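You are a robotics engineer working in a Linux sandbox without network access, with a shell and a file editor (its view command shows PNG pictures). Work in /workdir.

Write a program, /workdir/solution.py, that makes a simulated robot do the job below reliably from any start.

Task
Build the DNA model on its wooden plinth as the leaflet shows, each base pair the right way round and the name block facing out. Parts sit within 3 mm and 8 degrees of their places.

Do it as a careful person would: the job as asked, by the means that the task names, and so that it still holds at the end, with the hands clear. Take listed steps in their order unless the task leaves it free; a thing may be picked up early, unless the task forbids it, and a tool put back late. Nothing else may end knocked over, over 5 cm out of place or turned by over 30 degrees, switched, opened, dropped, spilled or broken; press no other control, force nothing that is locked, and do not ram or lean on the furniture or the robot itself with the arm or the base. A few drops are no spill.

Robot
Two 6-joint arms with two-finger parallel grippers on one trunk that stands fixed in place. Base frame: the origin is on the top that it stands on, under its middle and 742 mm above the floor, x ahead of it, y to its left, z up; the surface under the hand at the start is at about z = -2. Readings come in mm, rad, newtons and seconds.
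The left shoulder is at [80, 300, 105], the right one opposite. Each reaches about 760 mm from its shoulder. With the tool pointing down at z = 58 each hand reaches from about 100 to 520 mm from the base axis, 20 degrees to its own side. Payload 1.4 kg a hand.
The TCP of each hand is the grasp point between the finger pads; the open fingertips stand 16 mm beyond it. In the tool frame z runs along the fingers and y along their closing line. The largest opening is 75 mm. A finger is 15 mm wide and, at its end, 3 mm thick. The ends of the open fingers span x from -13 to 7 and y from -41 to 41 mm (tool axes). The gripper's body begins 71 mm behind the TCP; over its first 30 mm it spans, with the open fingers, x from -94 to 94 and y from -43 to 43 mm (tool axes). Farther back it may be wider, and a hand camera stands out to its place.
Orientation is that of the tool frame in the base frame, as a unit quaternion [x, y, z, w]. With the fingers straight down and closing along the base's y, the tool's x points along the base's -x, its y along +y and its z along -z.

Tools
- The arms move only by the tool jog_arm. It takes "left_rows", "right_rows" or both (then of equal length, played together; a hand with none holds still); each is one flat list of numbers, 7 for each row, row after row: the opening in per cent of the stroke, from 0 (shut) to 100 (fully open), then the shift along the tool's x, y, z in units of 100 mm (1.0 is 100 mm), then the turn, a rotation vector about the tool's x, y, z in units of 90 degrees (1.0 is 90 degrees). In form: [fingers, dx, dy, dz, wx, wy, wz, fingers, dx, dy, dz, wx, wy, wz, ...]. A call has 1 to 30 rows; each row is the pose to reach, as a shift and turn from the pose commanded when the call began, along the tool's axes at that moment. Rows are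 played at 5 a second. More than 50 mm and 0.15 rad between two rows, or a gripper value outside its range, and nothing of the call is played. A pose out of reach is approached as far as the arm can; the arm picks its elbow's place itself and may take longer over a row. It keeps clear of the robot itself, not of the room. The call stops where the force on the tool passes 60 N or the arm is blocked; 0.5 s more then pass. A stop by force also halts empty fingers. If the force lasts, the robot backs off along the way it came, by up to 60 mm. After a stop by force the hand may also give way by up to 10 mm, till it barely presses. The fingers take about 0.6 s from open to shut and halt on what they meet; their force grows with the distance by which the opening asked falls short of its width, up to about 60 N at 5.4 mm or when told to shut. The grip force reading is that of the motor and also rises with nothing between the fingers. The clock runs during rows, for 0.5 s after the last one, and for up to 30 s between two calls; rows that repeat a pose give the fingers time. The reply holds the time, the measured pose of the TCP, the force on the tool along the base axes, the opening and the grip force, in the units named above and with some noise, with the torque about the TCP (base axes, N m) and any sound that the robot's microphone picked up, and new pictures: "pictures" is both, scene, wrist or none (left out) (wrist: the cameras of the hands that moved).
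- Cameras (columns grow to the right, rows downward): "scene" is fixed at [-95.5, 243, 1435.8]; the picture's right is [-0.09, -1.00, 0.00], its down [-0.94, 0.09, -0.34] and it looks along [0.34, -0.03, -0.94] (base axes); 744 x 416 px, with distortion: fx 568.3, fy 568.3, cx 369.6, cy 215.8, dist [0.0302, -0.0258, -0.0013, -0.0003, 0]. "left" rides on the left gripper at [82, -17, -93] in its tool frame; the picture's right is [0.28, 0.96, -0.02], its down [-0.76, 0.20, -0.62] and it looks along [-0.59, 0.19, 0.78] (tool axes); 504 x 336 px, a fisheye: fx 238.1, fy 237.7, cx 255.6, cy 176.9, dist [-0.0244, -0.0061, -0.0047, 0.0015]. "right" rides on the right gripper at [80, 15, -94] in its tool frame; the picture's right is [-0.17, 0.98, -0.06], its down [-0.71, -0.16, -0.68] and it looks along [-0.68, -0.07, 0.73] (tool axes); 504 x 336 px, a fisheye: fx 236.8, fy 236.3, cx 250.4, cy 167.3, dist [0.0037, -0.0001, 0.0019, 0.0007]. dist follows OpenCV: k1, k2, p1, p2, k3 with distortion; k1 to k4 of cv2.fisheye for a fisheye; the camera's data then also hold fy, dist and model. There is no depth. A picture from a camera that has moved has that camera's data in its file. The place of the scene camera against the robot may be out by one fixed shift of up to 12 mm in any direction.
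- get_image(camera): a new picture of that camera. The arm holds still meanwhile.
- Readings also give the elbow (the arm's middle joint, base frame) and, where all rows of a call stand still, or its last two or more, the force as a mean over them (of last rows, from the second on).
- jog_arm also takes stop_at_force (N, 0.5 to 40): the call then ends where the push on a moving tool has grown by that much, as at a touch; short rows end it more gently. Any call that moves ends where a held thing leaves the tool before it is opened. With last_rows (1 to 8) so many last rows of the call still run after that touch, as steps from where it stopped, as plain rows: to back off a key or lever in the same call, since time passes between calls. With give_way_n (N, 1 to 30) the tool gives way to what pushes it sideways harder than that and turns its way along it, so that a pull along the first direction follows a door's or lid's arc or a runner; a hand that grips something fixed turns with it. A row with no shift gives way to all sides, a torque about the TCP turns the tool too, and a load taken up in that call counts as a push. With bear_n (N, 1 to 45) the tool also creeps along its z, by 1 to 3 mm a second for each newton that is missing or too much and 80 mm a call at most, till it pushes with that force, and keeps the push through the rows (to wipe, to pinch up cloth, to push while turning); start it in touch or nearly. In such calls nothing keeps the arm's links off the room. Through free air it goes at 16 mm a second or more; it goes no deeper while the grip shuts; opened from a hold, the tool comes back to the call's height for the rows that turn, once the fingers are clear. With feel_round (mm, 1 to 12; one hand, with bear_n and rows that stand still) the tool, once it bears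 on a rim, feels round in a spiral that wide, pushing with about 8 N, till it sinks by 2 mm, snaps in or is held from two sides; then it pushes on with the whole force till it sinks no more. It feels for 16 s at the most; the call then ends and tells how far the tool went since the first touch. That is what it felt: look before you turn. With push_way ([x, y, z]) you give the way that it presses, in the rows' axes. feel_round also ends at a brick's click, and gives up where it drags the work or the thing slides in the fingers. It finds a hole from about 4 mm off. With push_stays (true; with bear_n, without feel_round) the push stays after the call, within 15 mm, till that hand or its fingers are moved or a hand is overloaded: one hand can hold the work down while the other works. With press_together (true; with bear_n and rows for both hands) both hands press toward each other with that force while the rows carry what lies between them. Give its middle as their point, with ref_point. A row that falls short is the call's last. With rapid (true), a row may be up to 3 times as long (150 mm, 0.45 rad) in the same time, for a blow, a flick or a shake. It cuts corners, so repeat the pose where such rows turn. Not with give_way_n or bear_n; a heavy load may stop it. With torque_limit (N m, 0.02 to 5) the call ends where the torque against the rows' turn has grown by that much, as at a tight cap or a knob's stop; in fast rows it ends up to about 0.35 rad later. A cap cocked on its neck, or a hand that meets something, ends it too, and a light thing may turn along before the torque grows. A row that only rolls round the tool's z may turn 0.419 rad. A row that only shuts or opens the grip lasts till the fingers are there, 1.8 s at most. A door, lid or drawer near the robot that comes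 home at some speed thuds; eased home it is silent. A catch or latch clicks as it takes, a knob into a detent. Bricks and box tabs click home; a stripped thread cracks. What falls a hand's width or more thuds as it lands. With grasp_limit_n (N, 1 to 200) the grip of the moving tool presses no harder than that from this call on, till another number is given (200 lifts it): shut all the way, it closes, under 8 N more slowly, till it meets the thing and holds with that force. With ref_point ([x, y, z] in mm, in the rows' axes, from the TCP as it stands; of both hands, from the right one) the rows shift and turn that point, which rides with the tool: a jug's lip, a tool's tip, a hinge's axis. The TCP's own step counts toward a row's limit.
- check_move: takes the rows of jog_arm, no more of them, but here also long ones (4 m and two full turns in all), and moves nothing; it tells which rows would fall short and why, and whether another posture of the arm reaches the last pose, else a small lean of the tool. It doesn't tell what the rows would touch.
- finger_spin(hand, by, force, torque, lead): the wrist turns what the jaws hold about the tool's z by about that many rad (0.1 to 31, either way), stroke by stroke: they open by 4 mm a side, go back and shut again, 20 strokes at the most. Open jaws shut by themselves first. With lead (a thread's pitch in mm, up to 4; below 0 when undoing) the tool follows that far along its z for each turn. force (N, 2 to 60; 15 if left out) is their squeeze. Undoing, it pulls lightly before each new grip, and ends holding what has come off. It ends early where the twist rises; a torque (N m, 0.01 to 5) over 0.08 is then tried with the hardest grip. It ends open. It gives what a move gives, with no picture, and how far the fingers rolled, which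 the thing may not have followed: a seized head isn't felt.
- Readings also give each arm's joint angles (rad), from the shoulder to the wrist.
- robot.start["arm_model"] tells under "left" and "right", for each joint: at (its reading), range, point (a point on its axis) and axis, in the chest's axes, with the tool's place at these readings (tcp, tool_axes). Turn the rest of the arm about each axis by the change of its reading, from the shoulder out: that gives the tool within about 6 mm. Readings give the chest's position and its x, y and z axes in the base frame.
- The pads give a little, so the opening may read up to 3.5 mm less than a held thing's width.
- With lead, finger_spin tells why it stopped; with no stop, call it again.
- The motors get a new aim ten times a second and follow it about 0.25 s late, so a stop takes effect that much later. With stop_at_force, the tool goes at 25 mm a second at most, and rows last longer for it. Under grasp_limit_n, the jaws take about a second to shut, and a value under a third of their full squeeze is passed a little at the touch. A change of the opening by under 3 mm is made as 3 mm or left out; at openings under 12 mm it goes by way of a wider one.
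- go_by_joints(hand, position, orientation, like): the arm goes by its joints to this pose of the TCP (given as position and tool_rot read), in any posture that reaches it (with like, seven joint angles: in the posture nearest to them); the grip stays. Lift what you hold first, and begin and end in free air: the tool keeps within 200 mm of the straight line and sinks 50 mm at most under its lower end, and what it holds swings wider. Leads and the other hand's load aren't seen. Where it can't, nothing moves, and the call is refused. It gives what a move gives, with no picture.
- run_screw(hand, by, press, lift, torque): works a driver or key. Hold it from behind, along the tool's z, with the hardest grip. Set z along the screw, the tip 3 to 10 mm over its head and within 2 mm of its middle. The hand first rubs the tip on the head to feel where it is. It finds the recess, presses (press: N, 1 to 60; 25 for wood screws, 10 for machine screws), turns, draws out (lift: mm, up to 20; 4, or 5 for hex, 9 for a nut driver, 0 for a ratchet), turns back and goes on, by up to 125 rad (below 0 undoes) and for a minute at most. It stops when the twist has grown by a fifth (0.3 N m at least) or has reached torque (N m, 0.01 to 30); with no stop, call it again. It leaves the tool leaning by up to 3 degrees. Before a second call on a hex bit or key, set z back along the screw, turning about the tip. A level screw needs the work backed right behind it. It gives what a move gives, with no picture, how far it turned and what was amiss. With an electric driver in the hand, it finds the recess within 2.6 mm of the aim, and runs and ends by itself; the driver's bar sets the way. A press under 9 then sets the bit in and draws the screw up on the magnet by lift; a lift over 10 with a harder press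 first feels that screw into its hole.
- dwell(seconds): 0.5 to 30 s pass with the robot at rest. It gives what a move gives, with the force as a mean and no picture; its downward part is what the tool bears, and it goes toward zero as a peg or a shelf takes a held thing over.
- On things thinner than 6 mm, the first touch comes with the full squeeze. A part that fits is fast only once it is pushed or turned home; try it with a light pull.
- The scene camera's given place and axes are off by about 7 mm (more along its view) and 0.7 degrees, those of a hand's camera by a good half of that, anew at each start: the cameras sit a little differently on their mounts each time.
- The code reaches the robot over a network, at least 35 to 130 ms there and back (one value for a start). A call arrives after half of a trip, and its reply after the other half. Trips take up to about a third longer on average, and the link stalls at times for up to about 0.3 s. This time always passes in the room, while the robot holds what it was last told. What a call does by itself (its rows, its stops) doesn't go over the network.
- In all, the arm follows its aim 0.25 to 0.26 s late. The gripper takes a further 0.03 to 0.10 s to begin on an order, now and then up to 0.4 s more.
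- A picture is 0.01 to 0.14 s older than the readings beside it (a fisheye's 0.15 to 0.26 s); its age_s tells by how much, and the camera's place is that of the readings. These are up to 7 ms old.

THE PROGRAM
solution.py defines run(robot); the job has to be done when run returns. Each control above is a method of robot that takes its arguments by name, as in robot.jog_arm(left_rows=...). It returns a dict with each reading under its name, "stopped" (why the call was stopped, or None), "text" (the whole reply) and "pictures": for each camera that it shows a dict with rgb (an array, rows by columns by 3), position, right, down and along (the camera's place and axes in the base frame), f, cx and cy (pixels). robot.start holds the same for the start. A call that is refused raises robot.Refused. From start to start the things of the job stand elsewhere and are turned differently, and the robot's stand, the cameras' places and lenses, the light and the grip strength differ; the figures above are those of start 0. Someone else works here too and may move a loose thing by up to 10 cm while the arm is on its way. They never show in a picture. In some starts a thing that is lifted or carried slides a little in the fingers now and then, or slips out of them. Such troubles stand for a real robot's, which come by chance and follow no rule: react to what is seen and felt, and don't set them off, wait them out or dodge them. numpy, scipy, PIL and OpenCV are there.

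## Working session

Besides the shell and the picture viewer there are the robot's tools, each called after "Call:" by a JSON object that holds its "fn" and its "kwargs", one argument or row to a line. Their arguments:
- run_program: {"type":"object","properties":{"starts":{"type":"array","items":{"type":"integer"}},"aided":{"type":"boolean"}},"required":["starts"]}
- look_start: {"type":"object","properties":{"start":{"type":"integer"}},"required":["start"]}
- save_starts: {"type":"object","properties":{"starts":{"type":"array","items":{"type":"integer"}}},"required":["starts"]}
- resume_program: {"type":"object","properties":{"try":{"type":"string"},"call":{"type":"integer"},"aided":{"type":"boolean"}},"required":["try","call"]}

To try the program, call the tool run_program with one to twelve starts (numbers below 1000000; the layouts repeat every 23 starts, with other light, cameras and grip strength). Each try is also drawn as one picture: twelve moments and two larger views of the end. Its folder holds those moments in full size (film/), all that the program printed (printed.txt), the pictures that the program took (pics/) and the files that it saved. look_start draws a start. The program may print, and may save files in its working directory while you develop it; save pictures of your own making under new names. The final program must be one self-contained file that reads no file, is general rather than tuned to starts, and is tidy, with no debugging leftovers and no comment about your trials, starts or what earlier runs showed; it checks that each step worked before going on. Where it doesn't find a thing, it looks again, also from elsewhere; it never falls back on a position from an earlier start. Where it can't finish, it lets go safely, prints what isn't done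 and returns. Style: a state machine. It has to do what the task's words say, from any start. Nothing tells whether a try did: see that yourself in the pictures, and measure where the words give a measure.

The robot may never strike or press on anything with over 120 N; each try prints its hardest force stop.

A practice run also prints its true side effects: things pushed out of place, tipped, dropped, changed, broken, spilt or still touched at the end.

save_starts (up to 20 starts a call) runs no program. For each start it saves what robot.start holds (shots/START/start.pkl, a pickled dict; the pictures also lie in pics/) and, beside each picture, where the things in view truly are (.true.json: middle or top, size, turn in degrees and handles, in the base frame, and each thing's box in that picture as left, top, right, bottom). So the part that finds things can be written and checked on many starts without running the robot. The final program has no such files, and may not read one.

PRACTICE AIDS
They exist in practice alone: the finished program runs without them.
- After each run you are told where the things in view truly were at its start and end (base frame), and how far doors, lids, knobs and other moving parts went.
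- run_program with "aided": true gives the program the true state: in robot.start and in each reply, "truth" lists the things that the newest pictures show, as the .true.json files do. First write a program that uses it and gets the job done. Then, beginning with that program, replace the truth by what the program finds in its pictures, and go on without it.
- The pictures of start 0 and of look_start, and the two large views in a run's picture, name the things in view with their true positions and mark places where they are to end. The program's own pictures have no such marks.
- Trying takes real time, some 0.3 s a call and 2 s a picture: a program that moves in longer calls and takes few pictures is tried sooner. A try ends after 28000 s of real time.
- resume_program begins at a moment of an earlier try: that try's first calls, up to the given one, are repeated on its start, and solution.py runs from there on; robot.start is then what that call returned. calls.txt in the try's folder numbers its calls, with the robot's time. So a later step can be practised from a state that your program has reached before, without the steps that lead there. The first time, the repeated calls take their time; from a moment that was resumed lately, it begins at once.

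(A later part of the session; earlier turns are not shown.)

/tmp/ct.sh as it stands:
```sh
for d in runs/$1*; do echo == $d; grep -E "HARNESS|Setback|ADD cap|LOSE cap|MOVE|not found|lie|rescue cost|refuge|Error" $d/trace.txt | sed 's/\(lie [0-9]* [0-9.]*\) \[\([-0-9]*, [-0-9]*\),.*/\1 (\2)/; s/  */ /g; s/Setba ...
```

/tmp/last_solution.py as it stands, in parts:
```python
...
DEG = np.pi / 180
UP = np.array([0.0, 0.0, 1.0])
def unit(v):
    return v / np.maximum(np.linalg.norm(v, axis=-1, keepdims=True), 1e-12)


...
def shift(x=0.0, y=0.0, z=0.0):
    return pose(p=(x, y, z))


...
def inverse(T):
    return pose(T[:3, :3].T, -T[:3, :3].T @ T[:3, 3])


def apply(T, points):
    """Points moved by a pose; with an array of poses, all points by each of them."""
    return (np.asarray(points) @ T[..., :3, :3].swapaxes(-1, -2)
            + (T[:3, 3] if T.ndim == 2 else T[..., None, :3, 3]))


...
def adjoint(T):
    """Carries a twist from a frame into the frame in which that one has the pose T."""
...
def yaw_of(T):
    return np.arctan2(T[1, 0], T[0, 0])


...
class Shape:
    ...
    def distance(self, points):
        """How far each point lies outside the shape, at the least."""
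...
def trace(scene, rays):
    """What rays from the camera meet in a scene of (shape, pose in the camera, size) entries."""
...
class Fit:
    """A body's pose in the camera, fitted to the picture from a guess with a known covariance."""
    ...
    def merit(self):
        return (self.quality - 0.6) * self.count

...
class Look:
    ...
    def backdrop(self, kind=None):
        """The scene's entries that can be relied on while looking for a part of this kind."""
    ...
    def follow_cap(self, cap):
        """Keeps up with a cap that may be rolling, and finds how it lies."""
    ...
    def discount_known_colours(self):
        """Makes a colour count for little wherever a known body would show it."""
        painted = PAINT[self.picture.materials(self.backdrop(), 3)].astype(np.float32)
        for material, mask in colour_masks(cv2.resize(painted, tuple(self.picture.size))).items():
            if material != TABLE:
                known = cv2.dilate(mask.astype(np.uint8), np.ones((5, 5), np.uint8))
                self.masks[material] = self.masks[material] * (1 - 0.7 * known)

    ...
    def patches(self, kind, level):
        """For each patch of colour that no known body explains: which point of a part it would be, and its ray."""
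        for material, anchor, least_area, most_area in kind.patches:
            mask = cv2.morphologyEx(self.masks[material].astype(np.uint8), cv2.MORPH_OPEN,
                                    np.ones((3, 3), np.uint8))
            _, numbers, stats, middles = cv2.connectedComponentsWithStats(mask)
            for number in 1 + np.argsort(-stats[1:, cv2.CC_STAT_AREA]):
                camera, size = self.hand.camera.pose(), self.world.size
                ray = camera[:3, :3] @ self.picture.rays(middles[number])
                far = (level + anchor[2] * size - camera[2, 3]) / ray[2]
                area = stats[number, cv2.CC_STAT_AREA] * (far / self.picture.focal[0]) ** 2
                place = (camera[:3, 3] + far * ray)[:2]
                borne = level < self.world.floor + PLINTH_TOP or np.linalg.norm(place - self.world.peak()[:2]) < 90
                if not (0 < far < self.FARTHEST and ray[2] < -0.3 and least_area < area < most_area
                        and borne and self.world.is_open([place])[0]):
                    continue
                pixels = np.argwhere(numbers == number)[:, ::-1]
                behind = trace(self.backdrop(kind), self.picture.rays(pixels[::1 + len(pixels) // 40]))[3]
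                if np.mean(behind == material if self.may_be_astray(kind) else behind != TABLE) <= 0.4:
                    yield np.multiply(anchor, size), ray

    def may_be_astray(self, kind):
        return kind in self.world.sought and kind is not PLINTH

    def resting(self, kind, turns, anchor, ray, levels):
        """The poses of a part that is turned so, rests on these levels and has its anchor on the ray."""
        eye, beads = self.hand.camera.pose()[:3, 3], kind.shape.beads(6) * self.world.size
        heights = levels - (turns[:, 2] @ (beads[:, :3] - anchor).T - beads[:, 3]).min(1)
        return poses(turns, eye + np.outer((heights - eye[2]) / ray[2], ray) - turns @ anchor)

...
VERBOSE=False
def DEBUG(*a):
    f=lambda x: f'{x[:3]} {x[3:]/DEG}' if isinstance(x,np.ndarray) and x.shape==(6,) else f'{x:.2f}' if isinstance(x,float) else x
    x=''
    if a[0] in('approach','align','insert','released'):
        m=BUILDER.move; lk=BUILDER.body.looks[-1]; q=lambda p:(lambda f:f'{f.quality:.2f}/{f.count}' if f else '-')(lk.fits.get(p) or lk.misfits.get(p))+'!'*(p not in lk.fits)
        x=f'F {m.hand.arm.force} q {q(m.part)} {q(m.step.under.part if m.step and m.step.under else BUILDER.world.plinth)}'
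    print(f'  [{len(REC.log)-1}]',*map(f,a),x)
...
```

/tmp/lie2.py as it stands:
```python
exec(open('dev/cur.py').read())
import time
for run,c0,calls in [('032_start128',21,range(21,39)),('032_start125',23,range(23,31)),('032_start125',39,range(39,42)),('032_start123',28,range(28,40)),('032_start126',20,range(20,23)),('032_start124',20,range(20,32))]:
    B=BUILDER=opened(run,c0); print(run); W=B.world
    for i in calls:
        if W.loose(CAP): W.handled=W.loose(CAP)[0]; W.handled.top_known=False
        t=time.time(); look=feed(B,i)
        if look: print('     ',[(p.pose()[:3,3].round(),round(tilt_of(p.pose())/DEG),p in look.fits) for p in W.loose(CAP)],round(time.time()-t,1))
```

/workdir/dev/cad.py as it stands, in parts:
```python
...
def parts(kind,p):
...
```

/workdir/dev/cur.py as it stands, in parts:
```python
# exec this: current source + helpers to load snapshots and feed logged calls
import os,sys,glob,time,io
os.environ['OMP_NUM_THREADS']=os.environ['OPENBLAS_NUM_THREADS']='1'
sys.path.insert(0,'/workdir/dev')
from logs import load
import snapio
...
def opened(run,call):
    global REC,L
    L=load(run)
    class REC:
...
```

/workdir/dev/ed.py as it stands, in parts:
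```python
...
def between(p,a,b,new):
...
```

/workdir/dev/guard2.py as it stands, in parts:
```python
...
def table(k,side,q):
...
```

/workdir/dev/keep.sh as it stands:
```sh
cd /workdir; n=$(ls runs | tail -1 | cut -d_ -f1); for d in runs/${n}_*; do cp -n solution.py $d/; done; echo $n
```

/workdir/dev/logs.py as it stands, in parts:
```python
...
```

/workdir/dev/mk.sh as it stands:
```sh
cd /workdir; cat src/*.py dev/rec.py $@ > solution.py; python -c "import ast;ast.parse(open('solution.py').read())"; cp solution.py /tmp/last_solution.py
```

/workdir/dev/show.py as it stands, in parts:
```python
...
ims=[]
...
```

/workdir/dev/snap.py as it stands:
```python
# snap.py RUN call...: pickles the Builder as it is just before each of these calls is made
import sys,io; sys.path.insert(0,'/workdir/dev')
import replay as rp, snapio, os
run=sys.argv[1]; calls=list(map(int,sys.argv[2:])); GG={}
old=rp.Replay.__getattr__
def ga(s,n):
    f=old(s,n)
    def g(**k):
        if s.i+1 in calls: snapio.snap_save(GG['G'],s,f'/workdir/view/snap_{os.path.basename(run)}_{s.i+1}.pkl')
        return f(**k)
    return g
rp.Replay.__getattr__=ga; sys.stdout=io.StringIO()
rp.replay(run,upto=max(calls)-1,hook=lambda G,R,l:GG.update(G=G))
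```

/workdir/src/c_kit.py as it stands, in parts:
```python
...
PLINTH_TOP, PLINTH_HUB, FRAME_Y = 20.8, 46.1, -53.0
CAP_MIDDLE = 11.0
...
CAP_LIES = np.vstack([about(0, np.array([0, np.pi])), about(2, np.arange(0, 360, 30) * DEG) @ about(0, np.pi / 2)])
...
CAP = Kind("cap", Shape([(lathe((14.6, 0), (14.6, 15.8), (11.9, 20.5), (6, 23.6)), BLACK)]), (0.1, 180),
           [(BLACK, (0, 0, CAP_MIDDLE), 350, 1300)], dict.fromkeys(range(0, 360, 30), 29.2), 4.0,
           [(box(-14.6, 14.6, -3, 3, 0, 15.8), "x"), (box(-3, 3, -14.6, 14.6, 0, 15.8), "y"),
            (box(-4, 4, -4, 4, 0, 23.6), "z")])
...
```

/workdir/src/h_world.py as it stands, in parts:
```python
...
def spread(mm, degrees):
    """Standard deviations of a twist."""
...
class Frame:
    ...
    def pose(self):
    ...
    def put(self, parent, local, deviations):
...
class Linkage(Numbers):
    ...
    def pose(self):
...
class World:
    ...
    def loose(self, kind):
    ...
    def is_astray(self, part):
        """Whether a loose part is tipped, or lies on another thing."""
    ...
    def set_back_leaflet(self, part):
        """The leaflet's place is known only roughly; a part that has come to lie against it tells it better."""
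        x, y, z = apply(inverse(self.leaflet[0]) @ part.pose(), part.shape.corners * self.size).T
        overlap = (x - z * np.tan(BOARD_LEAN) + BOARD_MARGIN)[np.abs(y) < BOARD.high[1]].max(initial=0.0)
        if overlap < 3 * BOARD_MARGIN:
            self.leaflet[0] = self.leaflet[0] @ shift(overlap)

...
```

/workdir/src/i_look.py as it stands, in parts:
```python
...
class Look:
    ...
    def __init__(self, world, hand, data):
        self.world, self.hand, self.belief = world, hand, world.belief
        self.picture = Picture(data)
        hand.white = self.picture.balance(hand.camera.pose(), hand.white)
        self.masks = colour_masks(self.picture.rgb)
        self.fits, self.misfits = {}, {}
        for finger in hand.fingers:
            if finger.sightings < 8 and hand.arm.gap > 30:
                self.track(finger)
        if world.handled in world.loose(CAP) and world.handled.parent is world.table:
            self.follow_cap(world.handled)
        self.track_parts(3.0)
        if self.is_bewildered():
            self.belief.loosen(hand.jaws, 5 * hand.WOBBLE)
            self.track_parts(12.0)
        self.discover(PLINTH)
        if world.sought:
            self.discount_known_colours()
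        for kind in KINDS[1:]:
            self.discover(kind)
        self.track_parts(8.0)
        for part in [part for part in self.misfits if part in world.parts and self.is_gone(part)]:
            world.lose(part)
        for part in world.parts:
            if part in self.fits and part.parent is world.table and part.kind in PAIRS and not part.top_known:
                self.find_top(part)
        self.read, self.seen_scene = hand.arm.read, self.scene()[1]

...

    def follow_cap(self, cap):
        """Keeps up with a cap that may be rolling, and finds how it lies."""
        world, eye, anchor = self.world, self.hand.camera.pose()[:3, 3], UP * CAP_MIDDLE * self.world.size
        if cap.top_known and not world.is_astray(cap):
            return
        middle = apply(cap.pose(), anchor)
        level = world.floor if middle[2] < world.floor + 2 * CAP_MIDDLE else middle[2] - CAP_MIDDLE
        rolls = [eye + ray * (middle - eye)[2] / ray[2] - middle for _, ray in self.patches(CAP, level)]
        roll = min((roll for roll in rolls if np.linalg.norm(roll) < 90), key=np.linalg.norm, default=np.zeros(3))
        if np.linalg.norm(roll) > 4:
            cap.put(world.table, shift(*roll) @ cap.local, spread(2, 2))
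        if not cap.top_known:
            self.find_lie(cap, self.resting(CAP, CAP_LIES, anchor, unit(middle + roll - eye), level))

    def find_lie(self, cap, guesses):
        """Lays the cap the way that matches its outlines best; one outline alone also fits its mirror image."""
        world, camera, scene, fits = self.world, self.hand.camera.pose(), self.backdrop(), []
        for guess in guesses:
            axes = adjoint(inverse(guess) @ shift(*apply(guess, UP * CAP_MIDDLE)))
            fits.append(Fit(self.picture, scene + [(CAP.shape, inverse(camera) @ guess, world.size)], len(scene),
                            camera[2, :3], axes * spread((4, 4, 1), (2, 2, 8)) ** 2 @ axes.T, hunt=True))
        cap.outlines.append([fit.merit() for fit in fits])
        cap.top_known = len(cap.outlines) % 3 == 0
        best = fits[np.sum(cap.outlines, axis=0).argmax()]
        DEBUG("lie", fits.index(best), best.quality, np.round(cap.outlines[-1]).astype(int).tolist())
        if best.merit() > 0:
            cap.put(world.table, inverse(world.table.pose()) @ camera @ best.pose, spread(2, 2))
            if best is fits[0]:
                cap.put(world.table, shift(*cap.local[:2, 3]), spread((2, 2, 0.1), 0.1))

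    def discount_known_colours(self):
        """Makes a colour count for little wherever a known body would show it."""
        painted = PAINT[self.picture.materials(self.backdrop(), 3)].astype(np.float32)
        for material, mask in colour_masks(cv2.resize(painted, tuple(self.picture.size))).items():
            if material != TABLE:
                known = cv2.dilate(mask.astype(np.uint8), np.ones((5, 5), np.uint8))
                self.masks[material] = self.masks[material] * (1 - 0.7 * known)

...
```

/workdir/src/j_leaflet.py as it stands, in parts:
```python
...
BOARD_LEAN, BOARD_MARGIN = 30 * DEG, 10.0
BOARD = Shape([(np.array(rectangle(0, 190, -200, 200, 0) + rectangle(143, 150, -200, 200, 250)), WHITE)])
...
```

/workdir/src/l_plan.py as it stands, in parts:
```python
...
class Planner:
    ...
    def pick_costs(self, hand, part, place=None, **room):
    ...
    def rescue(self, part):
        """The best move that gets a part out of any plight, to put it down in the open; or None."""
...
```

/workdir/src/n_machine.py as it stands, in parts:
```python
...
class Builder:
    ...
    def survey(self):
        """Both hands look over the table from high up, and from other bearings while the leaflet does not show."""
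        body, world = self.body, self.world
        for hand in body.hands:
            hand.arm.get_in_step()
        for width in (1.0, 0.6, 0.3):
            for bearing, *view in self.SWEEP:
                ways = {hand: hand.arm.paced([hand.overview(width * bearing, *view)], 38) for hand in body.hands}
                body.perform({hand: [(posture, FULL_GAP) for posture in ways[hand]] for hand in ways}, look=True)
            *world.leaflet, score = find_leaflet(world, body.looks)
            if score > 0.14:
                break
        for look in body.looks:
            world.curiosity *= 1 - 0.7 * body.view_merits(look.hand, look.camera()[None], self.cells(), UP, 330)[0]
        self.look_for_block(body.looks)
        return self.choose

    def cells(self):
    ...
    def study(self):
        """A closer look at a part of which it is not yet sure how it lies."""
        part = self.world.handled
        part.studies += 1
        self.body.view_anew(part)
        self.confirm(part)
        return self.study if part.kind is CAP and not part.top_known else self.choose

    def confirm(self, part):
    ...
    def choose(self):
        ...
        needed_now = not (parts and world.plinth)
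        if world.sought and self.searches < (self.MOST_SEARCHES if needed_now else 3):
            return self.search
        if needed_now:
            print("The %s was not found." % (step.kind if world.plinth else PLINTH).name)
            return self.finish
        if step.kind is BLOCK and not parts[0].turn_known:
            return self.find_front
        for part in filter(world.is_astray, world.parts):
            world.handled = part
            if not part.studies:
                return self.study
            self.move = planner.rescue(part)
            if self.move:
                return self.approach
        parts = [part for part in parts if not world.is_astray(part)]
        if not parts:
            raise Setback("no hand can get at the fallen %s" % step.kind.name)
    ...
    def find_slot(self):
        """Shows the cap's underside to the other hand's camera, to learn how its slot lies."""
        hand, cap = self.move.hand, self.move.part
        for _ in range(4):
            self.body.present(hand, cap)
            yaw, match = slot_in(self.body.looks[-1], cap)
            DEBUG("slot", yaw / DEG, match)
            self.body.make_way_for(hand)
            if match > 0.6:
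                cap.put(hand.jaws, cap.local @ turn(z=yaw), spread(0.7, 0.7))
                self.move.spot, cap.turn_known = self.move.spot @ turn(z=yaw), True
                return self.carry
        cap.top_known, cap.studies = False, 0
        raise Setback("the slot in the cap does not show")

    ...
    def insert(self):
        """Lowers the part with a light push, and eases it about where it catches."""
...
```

View /workdir/view/a.png

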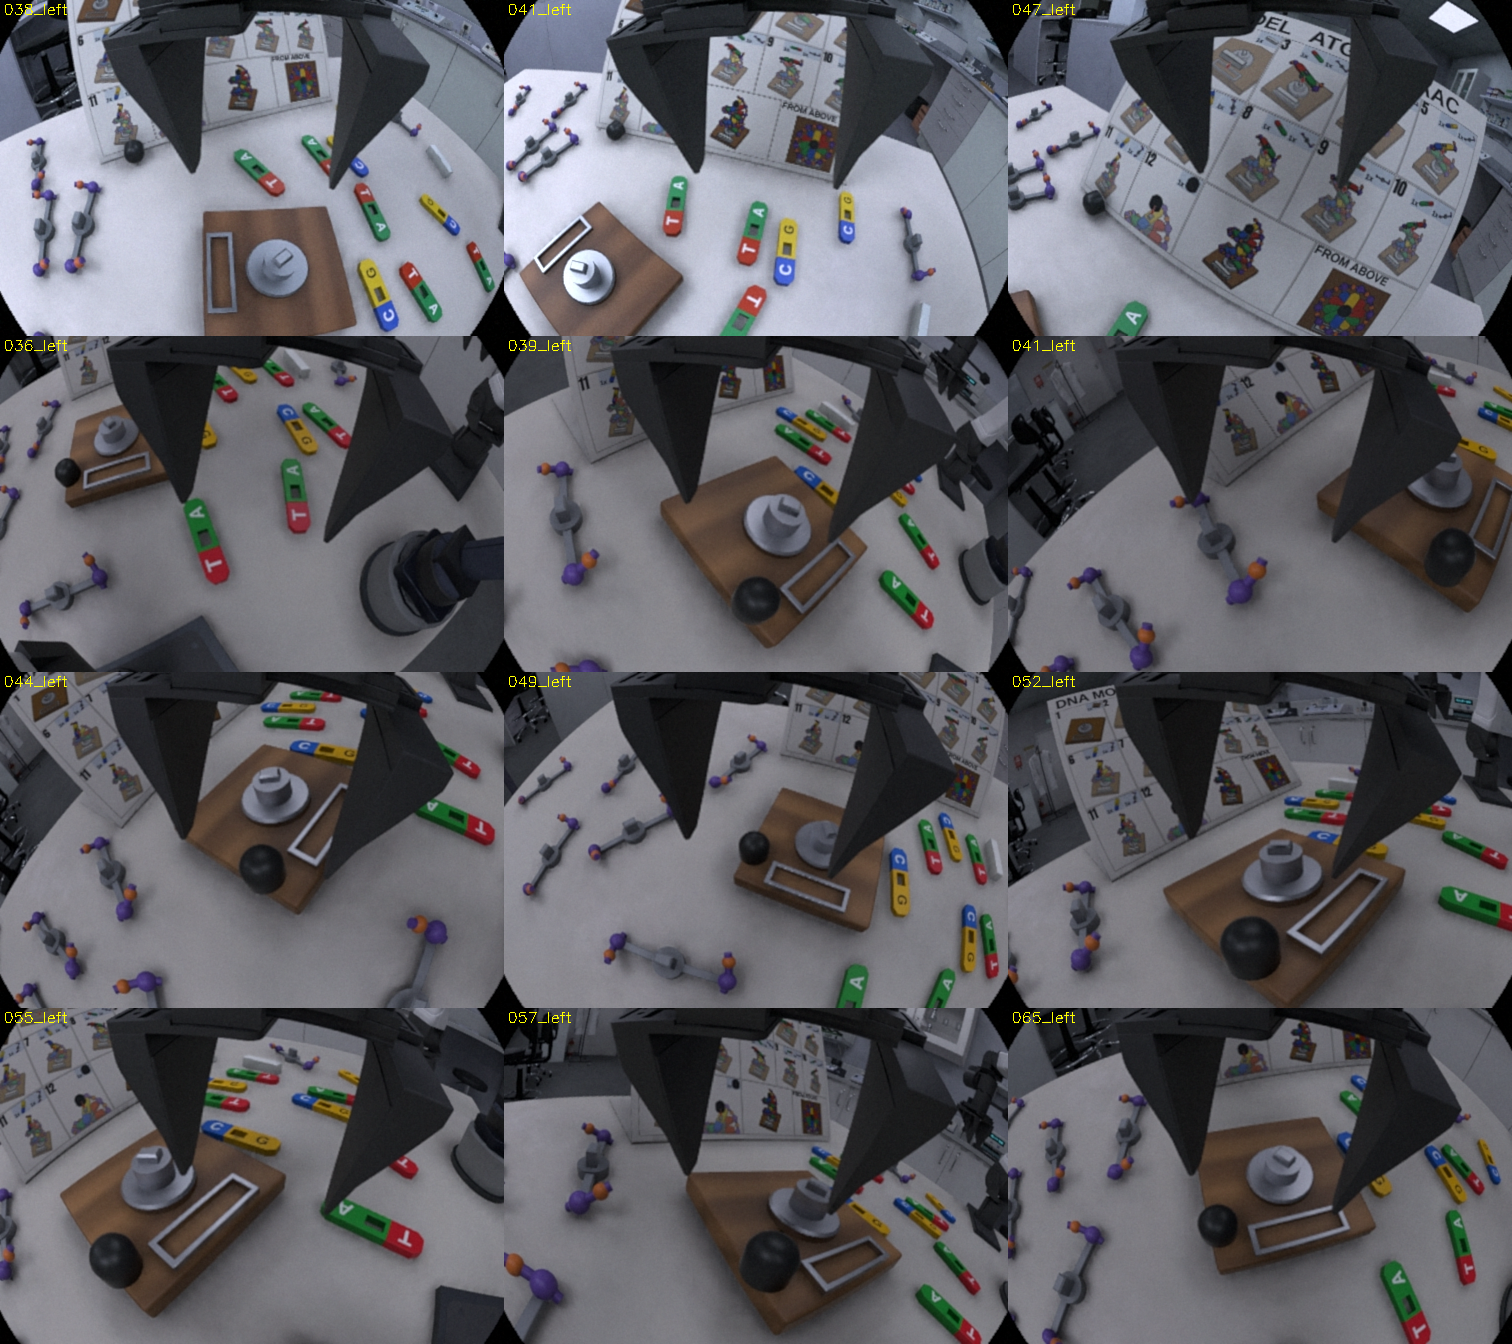

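```bash
cd /workdir && sh /tmp/ct.sh 033_start126 200 | tail -c 900; (python dev/snap.py runs/033_start123 28 29 & python dev/snap.py runs/033_start124 27 37; wait) | tail -3; cat > /tmp/r.py <<'E'
exec(open('dev/cur.py').read())
B=opened('033_start123',28); print(B.world.leaflet[0][:3,3],yaw_of(B.world.leaflet[0])/DEG)
B=BUILDER=opened('033_start123',29); W=B.world; cap=W.loose(CAP)[0]; print(B.world.leaflet[0][:3,3])
print(apply(inverse(W.leaflet[0]),cap.pose()[:3,3]),W.leaflet[1],W.size)
for s in (0,5,5,5):
    W.leaflet[0]=W.leaflet[0]@shift(s); VERBOSE=False
    print(BOARD.distance(apply(inverse(W.leaflet[0])@cap.pose(),CAP.shape.corners*W.size)/W.leaflet[1]).min(), [B.planner.pick_costs(h,cap).min() for h in W.hands]); B.planner.rescue(cap)
E
python /tmp/r.py; python dev/show.py view/a.png 1 2 $(ls runs/033_start125/film/11_*.png | head -1) $(ls runs/033_start126/film/11_*.png | head -1)
```

```text
6 | [164] lie 6 1.00 (5, -2)| [166] lie 6 1.00 (7, 7)| [168] lie 7 1.00 (1, -10)| [168] rescue cost 3.50 |[168] t=443 MOVE left cap [174. 154. 7.] -> RESCUE tilt 92 w 27.0 lean -56| [171] GRASP believed tilt 90.64 | [173] refuge [380. 200.] 11.69 3.63 | [177] LOSE cap [380. 198. -1.] 8 | [178] ADD cap [383. 198. -6.] 0.02 | [182] lie 0 1.00 (21, 11)| [186] lie 0 1.00 (24, 14)| [188] lie 0 1.00 (24, 10)|[188] t=500 MOVE left cap [383. 197. -6.] -> [140. 20.] w 27.0 lean 0| [191] GRASP believed tilt 0.01 | HARNESS TAKEN 5 setbacks 1| HARNESS DROP 196 [341. 227. 66.] tilt 17|| [197] LOSE cap [342. 227. 65.] 6 | [199] ADD cap [368. 166. -6.] 0.01 | [201] lie 0 1.00 (23, 15)| [203] lie 0 1.00 (24, 13)| [205] lie 0 1.00 (24, 15)|[205] t=536 MOVE left cap [368. 166. -6.] -> [140. 20.] w 27.0 lean 0| [208] GRASP believed tilt 0.01 | HARNESS TAKEN 6 setbacks 1| [216] LOSE cap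 [368. 166. -7.] 6 |
[514.04  84.86  -5.23] -3.1469356393843553
[514.04  84.86  -5.23]
[ 10.57 172.68  -0.28] 1.0409771244393209 0.9632404354415939
-13.280308576814651 [np.float64(inf), np.float64(inf)]
  [28] rescue cost 2071.86 
-9.111009465330724 [np.float64(inf), np.float64(inf)]
  [28] rescue cost 2072.45 
-4.941710353846755 [np.float64(inf), np.float64(inf)]
  [28] rescue cost 2053.43 
-0.7724112423627845 [np.float64(inf), np.float64(inf)]
  [28] rescue cost 2049.43 
```

View /workdir/view/a.png

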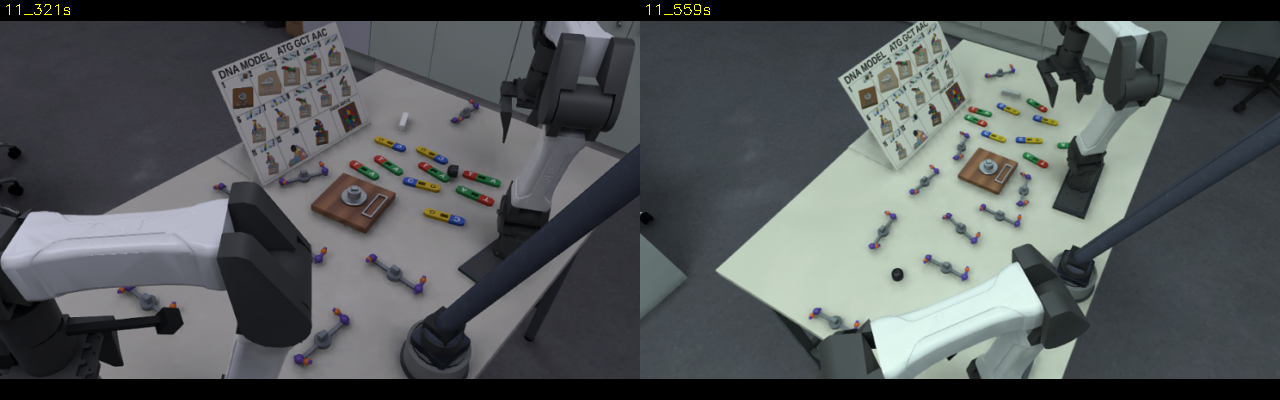

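```bash
cd /workdir && cat > /tmp/e1.py <<'E'
import sys; sys.path.insert(0,'dev'); from ed import *
between('i','''    def follow_cap(self, cap):''','''    def discount_known_colours(self):''','''    def follow_cap(self, cap):
        """Keeps up with a cap that may be rolling, by the nearest black patch."""
        eye, middle = self.hand.camera.pose()[:3, 3], apply(cap.pose(), UP * CAP_MIDDLE)
        rolls = [eye + ray * (middle - eye)[2] / ray[2] - middle for _, ray in self.patches(CAP, self.world.floor)]
        roll = min(rolls, key=np.linalg.norm, default=np.zeros(3))
        if 4 < np.linalg.norm(roll) < 90:
            cap.put(self.world.table, shift(*roll) @ cap.local, spread(2, 2))

    def find_lie(self, cap):
        """Lays the cap the way that matches its outlines best; one outline alone also fits its mirror image."""
        world, camera, scene, fits = self.world, self.hand.camera.pose(), self.backdrop(), []
        anchor = UP * CAP_MIDDLE * world.size
        ray = unit(apply(cap.pose(), anchor) - camera[:3, 3])
        for level in (world.floor, world.floor + PLINTH_TOP * world.size):
            for guess in self.resting(CAP, CAP_LIES, anchor, ray, level):
                axes = adjoint(inverse(guess) @ shift(*apply(guess, anchor)))
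                fits.append(Fit(self.picture, scene + [(CAP.shape, inverse(camera) @ guess, world.size)], len(scene),
                                camera[2, :3], axes * spread((4, 4, 1), (2, 2, 8)) ** 2 @ axes.T, hunt=True))
        cap.outlines.append([max(fit.merit(), 0.0) for fit in fits])
        cap.top_known = len(cap.outlines) % 3 == 0
        best = fits[np.sum(cap.outlines, axis=0).argmax()]
        DEBUG("lie", fits.index(best), best.quality, np.round(cap.outlines[-1]).astype(int).tolist())
        local = inverse(world.table.pose()) @ camera @ best.pose
        if best.merit() > 0 and best is fits[0]:
            cap.put(world.table, shift(*local[:2, 3]), spread((2, 2, 0.1), 0.1))
        elif best.merit() > 0:
            cap.put(world.table, local, spread(2, 2))

''')
sub('i','''        if world.handled in world.loose(CAP) and world.handled.parent is world.table:
            self.follow_cap(world.handled)
''','''        if world.handled in world.loose(CAP) and world.handled.parent is world.table:
            if world.is_astray(world.handled) or not world.handled.top_known:
                self.follow_cap(world.handled)
            if not world.handled.top_known:
                self.find_lie(world.handled)
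''')
sub('h','if overlap < 3 * BOARD_MARGIN:','if overlap < 5 * BOARD_MARGIN:')
sub('n','''        for part in filter(world.is_astray, world.parts):
''','''        if step.kind is CAP and not parts[0].top_known:
            world.handled = parts[0]
            return self.study
        for part in filter(world.is_astray, world.parts):
''')
sub('n','''        return self.study if part.kind is CAP and not part.top_known else self.choose
''','''        return self.choose
''')
sub('n','''        cap.top_known, cap.studies = False, 0
''','''        cap.top_known = False
''')
E
python /tmp/e1.py; sed -i "s/for run,c0,calls in \[/for run,c0,calls in [('033_start124',27,range(27,43)),/" /tmp/lie2.py; python /tmp/lie2.py | sed 's/array//; s/  */ /g; s/\(lie [0-9]* [0-9.]*\) \[\([-0-9]*, [-0-9]*\),.*/\1 (\2)/' | tr '\n' '|' | cut -c1-3000
```

```text
033_start124| [28] lie 0 0.24 (0, 0)| [(([316., 248., -7.]), 0, False)] 1.2| [30] lie 0 0.21 (0, 0)| [(([316., 248., -7.]), 0, False)] 1.1| [32] lie 14 0.89 (0, 0)| [(([319., 261., 15.]), 1, True)] 1.2| [34] lie 14 0.86 (0, 0)| [(([320., 261., 15.]), 1, True)] 1.1| [36] lie 14 0.93 (0, 0)| [(([320., 261., 16.]), 1, True)] 1.0| [38] lie 14 0.92 (0, 0)| [(([320., 262., 16.]), 1, True)] 1.1| [40] lie 14 0.97 (0, 0)| [(([320., 261., 16.]), 1, True)] 1.1| [42] lie 14 0.59 (0, 0)| [(([320., 261., 16.]), 2, True)] 1.0|032_start128| [24] lie 2 1.00 (14, 6)| [(([127., 112., 8.]), 90, True)] 1.0| [26] lie 13 1.00 (11, 14)| [(([124., 106., 8.]), 90, True)] 1.0| [28] lie 13 1.00 (2, 0)| [(([118., 94., 9.]), 91, True)] 1.0| [32] lie 13 1.00 (4, 0)| [(([100., 55., 8.]), 90, True)] 1.0| [34] lie 13 1.00 (4, 0)| [(([97., 50., 7.]), 90, True)] 1.0| [36] lie 13 1.00 (0, 0)| [(([93., 40., 7.]), 91, True)] 1.0| [38] lie 13 0.00 (0, 0)| [(([93., 40., 7.]),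 91, False)] 1.1|032_start125| [24] lie 11 0.93 (0, 0)| [(([ 400., -591., 9.]), 91, True)] 0.8| [26] lie 11 0.97 (0, 0)| [(([ 400., -591., 8.]), 90, True)] 0.7| [28] lie 11 0.86 (0, 0)| [(([ 399., -590., 9.]), 91, True)] 0.9| [30] lie 11 0.90 (0, 12)| [(([ 399., -590., 9.]), 92, True)] 0.9|032_start125| [40] lie 0 0.99 (27, 16)| [(([ 303., -588., -5.]), 0, True)] 0.9| [41] lie 0 0.75 (11, 0)| [(([ 302., -588., -5.]), 0, True)] 0.9|032_start123| [29] lie 0 0.41 (0, 0)| [(([256., 114., -5.]), 0, False)] 1.1| [31] lie 4 0.66 (0, 0)| [(([246., 120., 10.]), 91, True)] 0.9| [33] lie 4 0.27 (0, 0)| [(([247., 126., 10.]), 91, False)] 1.0| [35] lie 4 0.62 (0, 0)| [(([243., 118., 9.]), 88, True)] 0.9| [39] lie 4 0.38 (0, 0)| [(([243., 118., 9.]), 88, False)] 1.0|032_start126| [21] lie 0 0.89 (19, 11)| [(([258., 76., -7.]), 0, True)] 0.9| [22] lie 0 0.64 (3, 0)| [(([257., 77., -7.]), 0, True)] 0.9|032_start124| [23] lie 0 0.89 (13, 1)| [(([501., 131., -7.]), 0, True)] 0.9| [25] lie 0 0.85 (12, 5)| [(([501., 131., -7.]), 0, True)] 0.9| [27] lie 0 0.82 (11, 10)| [(([501., 131., -7.]), 0, True)] 0.8| [29] lie 0 0.70 (5, 5)| [(([501., 131., -7.]), 0, True)] 0.9| [31] lie 0 0.00 (0, 0)| [(([501., 131., -7.]), 0, False)] 0.2|
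```

```bash
cd /workdir && cat > /tmp/e1.py <<'E'
import sys; sys.path.insert(0,'dev'); from ed import *
sub('i','''                if np.mean(behind == material if self.may_be_astray(kind) else behind != TABLE) <= 0.4:
''','''                explained = np.isin(behind, (material, FINGER)) if self.may_be_astray(kind) else behind != TABLE
                if explained.mean() <= 0.4:
''')
E
python /tmp/e1.py; sh dev/mk.sh dev/cap.py
```

```text
(no output)
```

Call:
{"fn": "run_program", "kwargs": {
  "starts": [123,124,127,128,129,130],
  "aided": true
}}

```text
start 123: the program ran to its end; ended at 214 s after 91 calls; force stops 0; side effects: none; picture: runs/034_start123/film.png
truly, at the start (base frame, mm): model plinth middle [306.0, 185.0, 19.0], turned 153.0 degrees; name block middle [281.0, -181.0, 3.0], turned -24.0 degrees; backbone rung middle [305.0, 586.0, 6.0], turned 7.0 degrees; green and red base pair middle [300.0, 35.0, -2.0], turned 157.0 degrees; backbone rung middle [237.0, 328.0, 6.0], turned -21.0 degrees; green and red base pair middle [112.0, -62.0, -2.0], turned 160.0 degrees; backbone rung middle [287.0, 445.0, 6.0], turned -7.0 degrees; yellow and blue base pair middle [220.0, 109.0, -2.0], turned -19.0 degrees; backbone rung middle [329.0, 695.0, 6.0], turned 62.0 degrees; yellow and blue base pair middle [448.0, -98.0, -2.0], turned -10.0 degrees; backbone rung middle [452.0, 349.0, 6.0], turned -27.0 degrees; yellow and blue base pair middle [222.0, -67.0, -2.0], turned 6.0 degrees; backbone rung middle [468.0, 407.0, 6.0], turned 166.0 degrees; green and red base pair middle [424.0, 108.0, -2.0], turned -6.0 degrees; backbone rung middle [608.0, 418.0, 6.0], turned 0.0 degrees; green and red base pair middle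 [406.0, 29.0, -2.0], turned -8.0 degrees
truly, at the end (base frame, mm): model plinth middle [306.0, 185.0, 19.0], turned 153.0 degrees; name block middle [273.0, -194.0, 3.0], turned -34.0 degrees; backbone rung middle [305.0, 586.0, 6.0], turned 7.0 degrees; green and red base pair middle [300.0, 35.0, -2.0], turned 157.0 degrees; backbone rung middle [237.0, 328.0, 6.0], turned -21.0 degrees; green and red base pair middle [110.0, -66.0, -2.0], turned 166.0 degrees; backbone rung middle [287.0, 445.0, 6.0], turned -7.0 degrees; yellow and blue base pair middle [220.0, 109.0, -2.0], turned -19.0 degrees; backbone rung middle [329.0, 695.0, 6.0], turned 62.0 degrees; yellow and blue base pair middle [448.0, -98.0, -2.0], turned -10.0 degrees; backbone rung middle [452.0, 349.0, 6.0], turned -27.0 degrees; backbone rung middle [468.0, 407.0, 6.0], turned 166.0 degrees; green and red base pair middle [424.0, 108.0, -2.0], turned -6.0 degrees; backbone rung middle [608.0, 418.0, 6.0], turned 0.0 degrees; green and red base pair middle [406.0, 29.0, -2.0], turned -8.0 degrees; backbone rung middle [597.0, 586.0, 6.0], turned -157.0 degrees
2 moves 2 setbacks; Not done: cap is not in.

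start 124: the program ran to its end; ended at 212 s after 91 calls; force stops 0; side effects: none; picture: runs/034_start124/film.png
truly, at the start (base frame, mm): model plinth middle [340.0, 187.0, 21.0], turned -105.0 degrees; name block middle [375.0, -141.0, 3.0], turned -15.0 degrees; backbone rung middle [190.0, 325.0, 6.0], turned 84.0 degrees; green and red base pair middle [228.0, -78.0, -3.0], turned 2.0 degrees; backbone rung middle [335.0, 420.0, 6.0], turned -47.0 degrees; green and red base pair middle [161.0, 37.0, -3.0], turned -30.0 degrees; backbone rung middle [273.0, 541.0, 6.0], turned -11.0 degrees; yellow and blue base pair middle [243.0, -31.0, -3.0], turned 167.0 degrees; backbone rung middle [414.0, 684.0, 6.0], turned 144.0 degrees; yellow and blue base pair middle [410.0, -42.0, -3.0], turned 179.0 degrees; backbone rung middle [489.0, 308.0, 6.0], turned -27.0 degrees; yellow and blue base pair middle [318.0, 79.0, -3.0], turned 174.0 degrees; backbone rung middle [523.0, 418.0, 6.0], turned -2.0 degrees; green and red base pair middle [375.0, -94.0, -3.0], turned -4.0 degrees; backbone rung middle [465.0, 503.0, 6.0], turned -6.0 degrees; green and red base pair middle [383.0, 11.0, -3.0], turned -2.0 degrees
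truly, at the end (base frame, mm): model plinth middle [340.0, 187.0, 21.0], turned -105.0 degrees; name block middle [375.0, -141.0, 3.0], turned -15.0 degrees; backbone rung middle [190.0, 325.0, 6.0], turned 84.0 degrees; green and red base pair middle [228.0, -78.0, -3.0], turned 2.0 degrees; backbone rung middle [335.0, 420.0, 6.0], turned -47.0 degrees; green and red base pair middle [161.0, 37.0, -3.0], turned -30.0 degrees; backbone rung middle [273.0, 541.0, 6.0], turned -11.0 degrees; yellow and blue base pair middle [243.0, -31.0, -3.0], turned 167.0 degrees; backbone rung middle [414.0, 684.0, 6.0], turned 144.0 degrees; yellow and blue base pair middle [410.0, -42.0, -3.0], turned 179.0 degrees; backbone rung middle [489.0, 308.0, 6.0], turned -27.0 degrees; yellow and blue base pair middle [318.0, 79.0, -3.0], turned 174.0 degrees; backbone rung middle [523.0, 418.0, 6.0], turned -2.0 degrees; green and red base pair middle [376.0, -94.0, -3.0], turned -4.0 degrees; backbone rung middle [465.0, 503.0, 6.0], turned -6.0 degrees; green and red base pair middle [383.0, 11.0, -3.0], turned -2.0 degrees
2 moves 2 setbacks; Not done: cap is not in.

start 127: the program ran to its end; ended at 536 s after 213 calls; force stops 0; side effects: dna knob on the floor; picture: runs/034_start127/film.png
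truly, at the start (base frame, mm): model plinth middle [357.0, -66.0, 19.0], turned -98.0 degrees; name block middle [403.0, -441.0, 2.0], turned -9.0 degrees; backbone rung middle [126.0, -127.0, 5.0], turned -59.0 degrees; green and red base pair middle [224.0, -376.0, -3.0], turned 15.0 degrees; backbone rung middle [268.0, 92.0, 5.0], turned -154.0 degrees; green and red base pair middle [297.0, -243.0, -3.0], turned -2.0 degrees; backbone rung middle [239.0, 198.0, 5.0], turned -178.0 degrees; yellow and blue base pair middle [448.0, -267.0, -3.0], turned -163.0 degrees; backbone rung middle [195.0, 412.0, 5.0], turned 68.0 degrees; yellow and blue base pair middle [510.0, -133.0, -3.0], turned 19.0 degrees; backbone rung middle [497.0, -44.0, 5.0], turned -65.0 degrees; yellow and blue base pair middle [336.0, -207.0, -3.0], turned 178.0 degrees; backbone rung middle [386.0, 175.0, 5.0], turned 84.0 degrees; green and red base pair middle [447.0, -350.0, -3.0], turned 0.0 degrees; backbone rung middle [603.0, 200.0, 5.0], turned 156.0 degrees; green and red base pair middle [457.0, -222.0, -3.0], turned 8.0 degrees
truly, at the end (base frame, mm): model plinth middle [357.0, -66.0, 19.0], turned -98.0 degrees; name block middle [403.0, -441.0, 2.0], turned -9.0 degrees; backbone rung middle [126.0, -127.0, 5.0], turned -59.0 degrees; green and red base pair middle [224.0, -376.0, -3.0], turned 15.0 degrees; green and red base pair middle [297.0, -243.0, -3.0], turned -2.0 degrees; backbone rung middle [239.0, 198.0, 5.0], turned -178.0 degrees; yellow and blue base pair middle [448.0, -267.0, -3.0], turned -163.0 degrees; backbone rung middle [195.0, 412.0, 5.0], turned 68.0 degrees; yellow and blue base pair middle [510.0, -133.0, -3.0], turned 19.0 degrees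; backbone rung middle [497.0, -44.0, 5.0], turned -65.0 degrees; yellow and blue base pair middle [336.0, -207.0, -3.0], turned 178.0 degrees; backbone rung middle [386.0, 175.0, 5.0], turned 84.0 degrees; green and red base pair middle [447.0, -350.0, -3.0], turned 0.0 degrees; backbone rung middle [622.0, 232.0, 5.0], turned 120.0 degrees; green and red base pair middle [457.0, -222.0, -3.0], turned 8.0 degrees; backbone rung middle [337.0, 434.0, 5.0], turned -117.0 degrees
9 moves 5 setbacks; Not done: cap is not in.

start 128: the program ran to its end; ended at 331 s after 147 calls; force stops 0; side effects: none; picture: runs/034_start128/film.png
truly, at the start (base frame, mm): model plinth middle [241.0, 120.0, 19.0], turned 81.0 degrees; name block middle [346.0, -266.0, 1.0], turned -45.0 degrees; backbone rung middle [374.0, 252.0, 4.0], turned 0.0 degrees; green and red base pair middle [262.0, -92.0, -5.0], turned -177.0 degrees; backbone rung middle [264.0, 282.0, 4.0], turned -92.0 degrees; green and red base pair middle [382.0, -150.0, -5.0], turned -178.0 degrees; backbone rung middle [309.0, 421.0, 4.0], turned -22.0 degrees; yellow and blue base pair middle [118.0, -63.0, -5.0], turned 177.0 degrees; backbone rung middle [375.0, 521.0, 4.0], turned -16.0 degrees; yellow and blue base pair middle [391.0, 74.0, -5.0], turned -35.0 degrees; backbone rung middle [445.0, 146.0, 4.0], turned 146.0 degrees; yellow and blue base pair middle [177.0, -140.0, -5.0], turned 7.0 degrees; backbone rung middle [497.0, 330.0, 4.0], turned -3.0 degrees; green and red base pair middle [407.0, -192.0, -5.0], turned 0.0 degrees; backbone rung middle [609.0, 378.0, 4.0], turned 142.0 degrees; green and red base pair middle [394.0, 0.0, -5.0], turned -9.0 degrees
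truly, at the end (base frame, mm): model plinth middle [241.0, 120.0, 19.0], turned 81.0 degrees; name block middle [346.0, -266.0, 1.0], turned -45.0 degrees; backbone rung middle [374.0, 252.0, 4.0], turned 0.0 degrees; green and red base pair middle [262.0, -92.0, -5.0], turned -177.0 degrees; backbone rung middle [264.0, 282.0, 4.0], turned -92.0 degrees; green and red base pair middle [382.0, -150.0, -5.0], turned -178.0 degrees; backbone rung middle [309.0, 421.0, 4.0], turned -22.0 degrees; yellow and blue base pair middle [118.0, -63.0, -5.0], turned 177.0 degrees; backbone rung middle [375.0, 521.0, 4.0], turned -16.0 degrees; yellow and blue base pair middle [391.0, 74.0, -5.0], turned -35.0 degrees; backbone rung middle [445.0, 146.0, 4.0], turned 146.0 degrees; yellow and blue base pair middle [177.0, -140.0, -5.0], turned 7.0 degrees; backbone rung middle [497.0, 330.0, 4.0], turned -3.0 degrees; green and red base pair middle [407.0, -192.0, -5.0], turned 0.0 degrees; backbone rung middle [609.0, 378.0, 4.0], turned 142.0 degrees; green and red base pair middle [394.0, 0.0, -5.0], turned -9.0 degrees
5 moves 17 setbacks; Not done: cap is not in.

start 129: the program ran to its end; ended at 137 s after 60 calls; force stops 0; side effects: dna knob on the floor; picture: runs/034_start129/film.png
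truly, at the start (base frame, mm): model plinth middle [334.0, 230.0, 20.0], turned -90.0 degrees; name block middle [245.0, -184.0, 5.0], turned 7.0 degrees; backbone rung middle [182.0, 264.0, 8.0], turned -80.0 degrees; green and red base pair middle [176.0, 3.0, 0.0], turned -3.0 degrees; backbone rung middle [220.0, 388.0, 8.0], turned -146.0 degrees; green and red base pair middle [422.0, -17.0, 0.0], turned -168.0 degrees; backbone rung middle [334.0, 475.0, 8.0], turned 83.0 degrees; yellow and blue base pair middle [286.0, -15.0, 0.0], turned 150.0 degrees; backbone rung middle [462.0, 684.0, 8.0], turned -17.0 degrees; yellow and blue base pair middle [322.0, 96.0, 0.0], turned 6.0 degrees; backbone rung middle [445.0, 253.0, 8.0], turned -87.0 degrees; yellow and blue base pair middle [277.0, -65.0, 0.0], turned -11.0 degrees; backbone rung middle [271.0, 642.0, 8.0], turned -136.0 degrees; green and red base pair middle [180.0, 65.0, 0.0], turned -171.0 degrees; backbone rung middle [454.0, 525.0, 8.0], turned 29.0 degrees; green and red base pair middle [416.0, 45.0, 0.0], turned -6.0 degrees
truly, at the end (base frame, mm): model plinth middle [334.0, 230.0, 20.0], turned -90.0 degrees; name block middle [245.0, -184.0, 5.0], turned 7.0 degrees; backbone rung middle [182.0, 264.0, 8.0], turned -80.0 degrees; green and red base pair middle [176.0, 3.0, 0.0], turned -3.0 degrees; backbone rung middle [220.0, 388.0, 8.0], turned -146.0 degrees; green and red base pair middle [422.0, -17.0, 0.0], turned -168.0 degrees; backbone rung middle [334.0, 475.0, 8.0], turned 83.0 degrees; yellow and blue base pair middle [286.0, -15.0, 0.0], turned 150.0 degrees; backbone rung middle [462.0, 684.0, 8.0], turned -17.0 degrees; yellow and blue base pair middle [322.0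, 96.0, 0.0], turned 6.0 degrees; backbone rung middle [445.0, 253.0, 8.0], turned -87.0 degrees; yellow and blue base pair middle [277.0, -65.0, 0.0], turned -11.0 degrees; backbone rung middle [271.0, 642.0, 8.0], turned -136.0 degrees; green and red base pair middle [180.0, 65.0, 0.0], turned -171.0 degrees; backbone rung middle [454.0, 525.0, 8.0], turned 29.0 degrees; green and red base pair middle [416.0, 45.0, 0.0], turned -6.0 degrees
1 moves 1 setbacks; Not done: cap is not in.

start 130: the program ran to its end; ended at 154 s after 65 calls; force stops 0; side effects: none; picture: runs/034_start130/film.png
truly, at the start (base frame, mm): model plinth middle [244.0, 171.0, 16.0], turned -86.0 degrees; name block middle [386.0, -198.0, 0.0], turned 15.0 degrees; backbone rung middle [96.0, 444.0, 3.0], turned 3.0 degrees; green and red base pair middle [233.0, 23.0, -6.0], turned -169.0 degrees; backbone rung middle [279.0, 381.0, 3.0], turned -23.0 degrees; green and red base pair middle [248.0, -158.0, -6.0], turned 27.0 degrees; backbone rung middle [402.0, 666.0, 3.0], turned -122.0 degrees; yellow and blue base pair middle [366.0, -124.0, -6.0], turned -175.0 degrees; backbone rung middle [183.0, 588.0, 3.0], turned 119.0 degrees; yellow and blue base pair middle [381.0, 34.0, -6.0], turned -16.0 degrees; backbone rung middle [389.0, 145.0, 3.0], turned -61.0 degrees; yellow and blue base pair middle [332.0, 3.0, -6.0], turned 175.0 degrees; backbone rung middle [411.0, 337.0, 3.0], turned -114.0 degrees; green and red base pair middle [148.0, -46.0, -6.0], turned -3.0 degrees; backbone rung middle [516.0, 434.0, 3.0], turned 17.0 degrees; green and red base pair middle [376.0, -37.0, -6.0], turned 10.0 degrees
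truly, at the end (base frame, mm): model plinth middle [244.0, 171.0, 16.0], turned -86.0 degrees; name block middle [386.0, -198.0, 0.0], turned 15.0 degrees; backbone rung middle [96.0, 444.0, 3.0], turned 3.0 degrees; green and red base pair middle [233.0, 23.0, -6.0], turned -169.0 degrees; backbone rung middle [279.0, 381.0, 3.0], turned -23.0 degrees; green and red base pair middle [248.0, -158.0, -6.0], turned 27.0 degrees; backbone rung middle [402.0, 666.0, 3.0], turned -122.0 degrees; yellow and blue base pair middle [366.0, -124.0, -6.0], turned -175.0 degrees; backbone rung middle [183.0, 588.0, 3.0], turned 119.0 degrees; yellow and blue base pair middle [381.0, 34.0, -6.0], turned -16.0 degrees; backbone rung middle [389.0, 145.0, 3.0], turned -61.0 degrees; yellow and blue base pair middle [332.0, 3.0, -6.0], turned 175.0 degrees; backbone rung middle [411.0, 337.0, 3.0], turned -114.0 degrees; green and red base pair middle [148.0, -46.0, -6.0], turned -3.0 degrees; backbone rung middle [516.0, 434.0, 3.0], turned 17.0 degrees; green and red base pair middle [376.0, -37.0, -6.0], turned 10.0 degrees
1 moves 1 setbacks; Not done: cap is not in.
```

```bash
cd /workdir && sh dev/keep.sh; cat > /tmp/ct.sh <<'E'
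for d in runs/$1*; do echo == $d; grep -E "HARNESS|Setback|ADD cap|RESCUE|not found|lie|Error" $d/trace.txt | grep -v -E "GRASP|harness drop" | sed 's/\[[0-9]*\] lie \([0-9]* [0-9.]*\) .*/L\1/; s/  */ /g; s/HARNESS //; s/t=.*MOVE//; s/Setback://;s/\.\]/]/g; s/\. / /g' | cut -c1-70 | uniq | head -${2:-70} | tr '\n' '|'; echo; done
E
sh /tmp/ct.sh 034
```

```text
034
== runs/034_start123
 TAKEN 0 setbacks 0| DROP 15 [ 338 -114 81] tilt 57| [22] ADD cap [ 279 -159 -6] 0.01 | L0 0.97| L0 0.89| L0 0.98| TAKEN 1 setbacks 1| DROP 42 [161 235 125] tilt 77|The cap was not found.|
== runs/034_start124
 TAKEN 0 setbacks 0| DROP 15 [ 306 -169 134] tilt 78| [22] ADD cap [ 312 -102 -7] 0.01 | L0 0.89| L0 0.96| L0 0.93| TAKEN 1 setbacks 1| DROP 42 [256 186 105] tilt 45|The cap was not found.|
== runs/034_start127
 TAKEN 0 setbacks 0| DROP 15 [419 34 135] tilt 46| [20] ADD cap [539 44 -7] 0.01 | L0 0.97| L0 0.88| L0 0.95| TAKEN 1 setbacks 1| DROP 40 [521 114 114] tilt 61| [53] ADD cap [583 204 -7] 0.01 | L7 0.96| L7 0.84| L7 0.80|[59]  left cap [571 195 7] -> RESCUE tilt 89 w 23.2 lean -0| [69] ADD cap [457 348 -6] 0.02 | L0 1.00| TAKEN 2 setbacks 1| DROP 83 [523 115 117] tilt 64| [88] ADD cap [593 470 -7] 0.00 | L1 1.00|[94]  left cap [591 465 16] -> RESCUE tilt 179 w 28.7 lean 48| [106] ADD cap [459 377 -7] 0.00 | L1 0.94| L1 0.98| L1 0.97|[112]  left cap [454 374 16] -> RESCUE tilt 178 w 28.7 lean 50| [125] ADD cap [460 352 -7] 0.01 | L8 1.00| L8 0.94| L8 1.00|[131]  left cap [460 339 7] -> RESCUE tilt 91 w 28.7 lean -56| [141] ADD cap [464 379 -7] 0.01 | L0 1.00| TAKEN 3 setbacks 1| DROP 155 [437 286 140] tilt 63| [160] ADD cap [380 383 -7] 0.01 | L0 1.00| L0 0.95| TAKEN 4 setbacks 1| DROP 174 [528 426 80] tilt 42|The cap was not found.|
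== runs/034_start128
 TAKEN 0 setbacks 0| DROP 15 [490 -94 141] tilt 36| [20] ADD cap [ 327 -106 -8] 0.01 | L2 0.76| L2 0.91| L2 0.72|[30]  right cap [ 330 -120 6] -> RESCUE tilt 91 w 30.4 lean 69| [41] ADD cap [ 518 -302 -9] 0.04 | L0 1.00| TAKEN 1 setbacks 1| DROP 56 [496 -48 97] tilt 59| [59] ADD cap [450 -37 -8] 0.01 | L0 0.87| L0 0.97| L0 1.00| TAKEN 2 setbacks 1| DROP 77 [516 -17 114] tilt 57| [82] ADD cap [478 6 -8] 0.00 | L1 0.80| L1 1.00|[90]  left cap [473 2 16] -> RESCUE tilt 179 w 30.4 lean 45| there is no free spot for the cap|
== runs/034_start129
 TAKEN 0 setbacks 0| DROP 15 [ 405 -200 132] tilt 84|The cap was not found.|
== runs/034_start130
 TAKEN 0 setbacks 0| DROP 16 [131 163 77] tilt 48|The cap was not found.|
```

```bash
cd /workdir && ls runs/034_start123/film | tr '\n' ' '; python - <<'E'
import cv2,numpy as np
ims=[cv2.imread(f'/workdir/runs/034_start{s}/film.png') for s in (123,124,130)]
print(ims[0].shape)
h=ims[0].shape[0]
cv2.imwrite('/workdir/view/a.png',np.vstack([im[-int(h*.42):] for im in ims]))
E
```

```text
00_0s.png 01_15s.png 02_41s.png 03_56s.png 04_72s.png 05_83s.png 06_104s.png 07_118s.png 08_145s.png 09_164s.png 10_196s.png 11_214s.png (1000, 1280, 3)
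```

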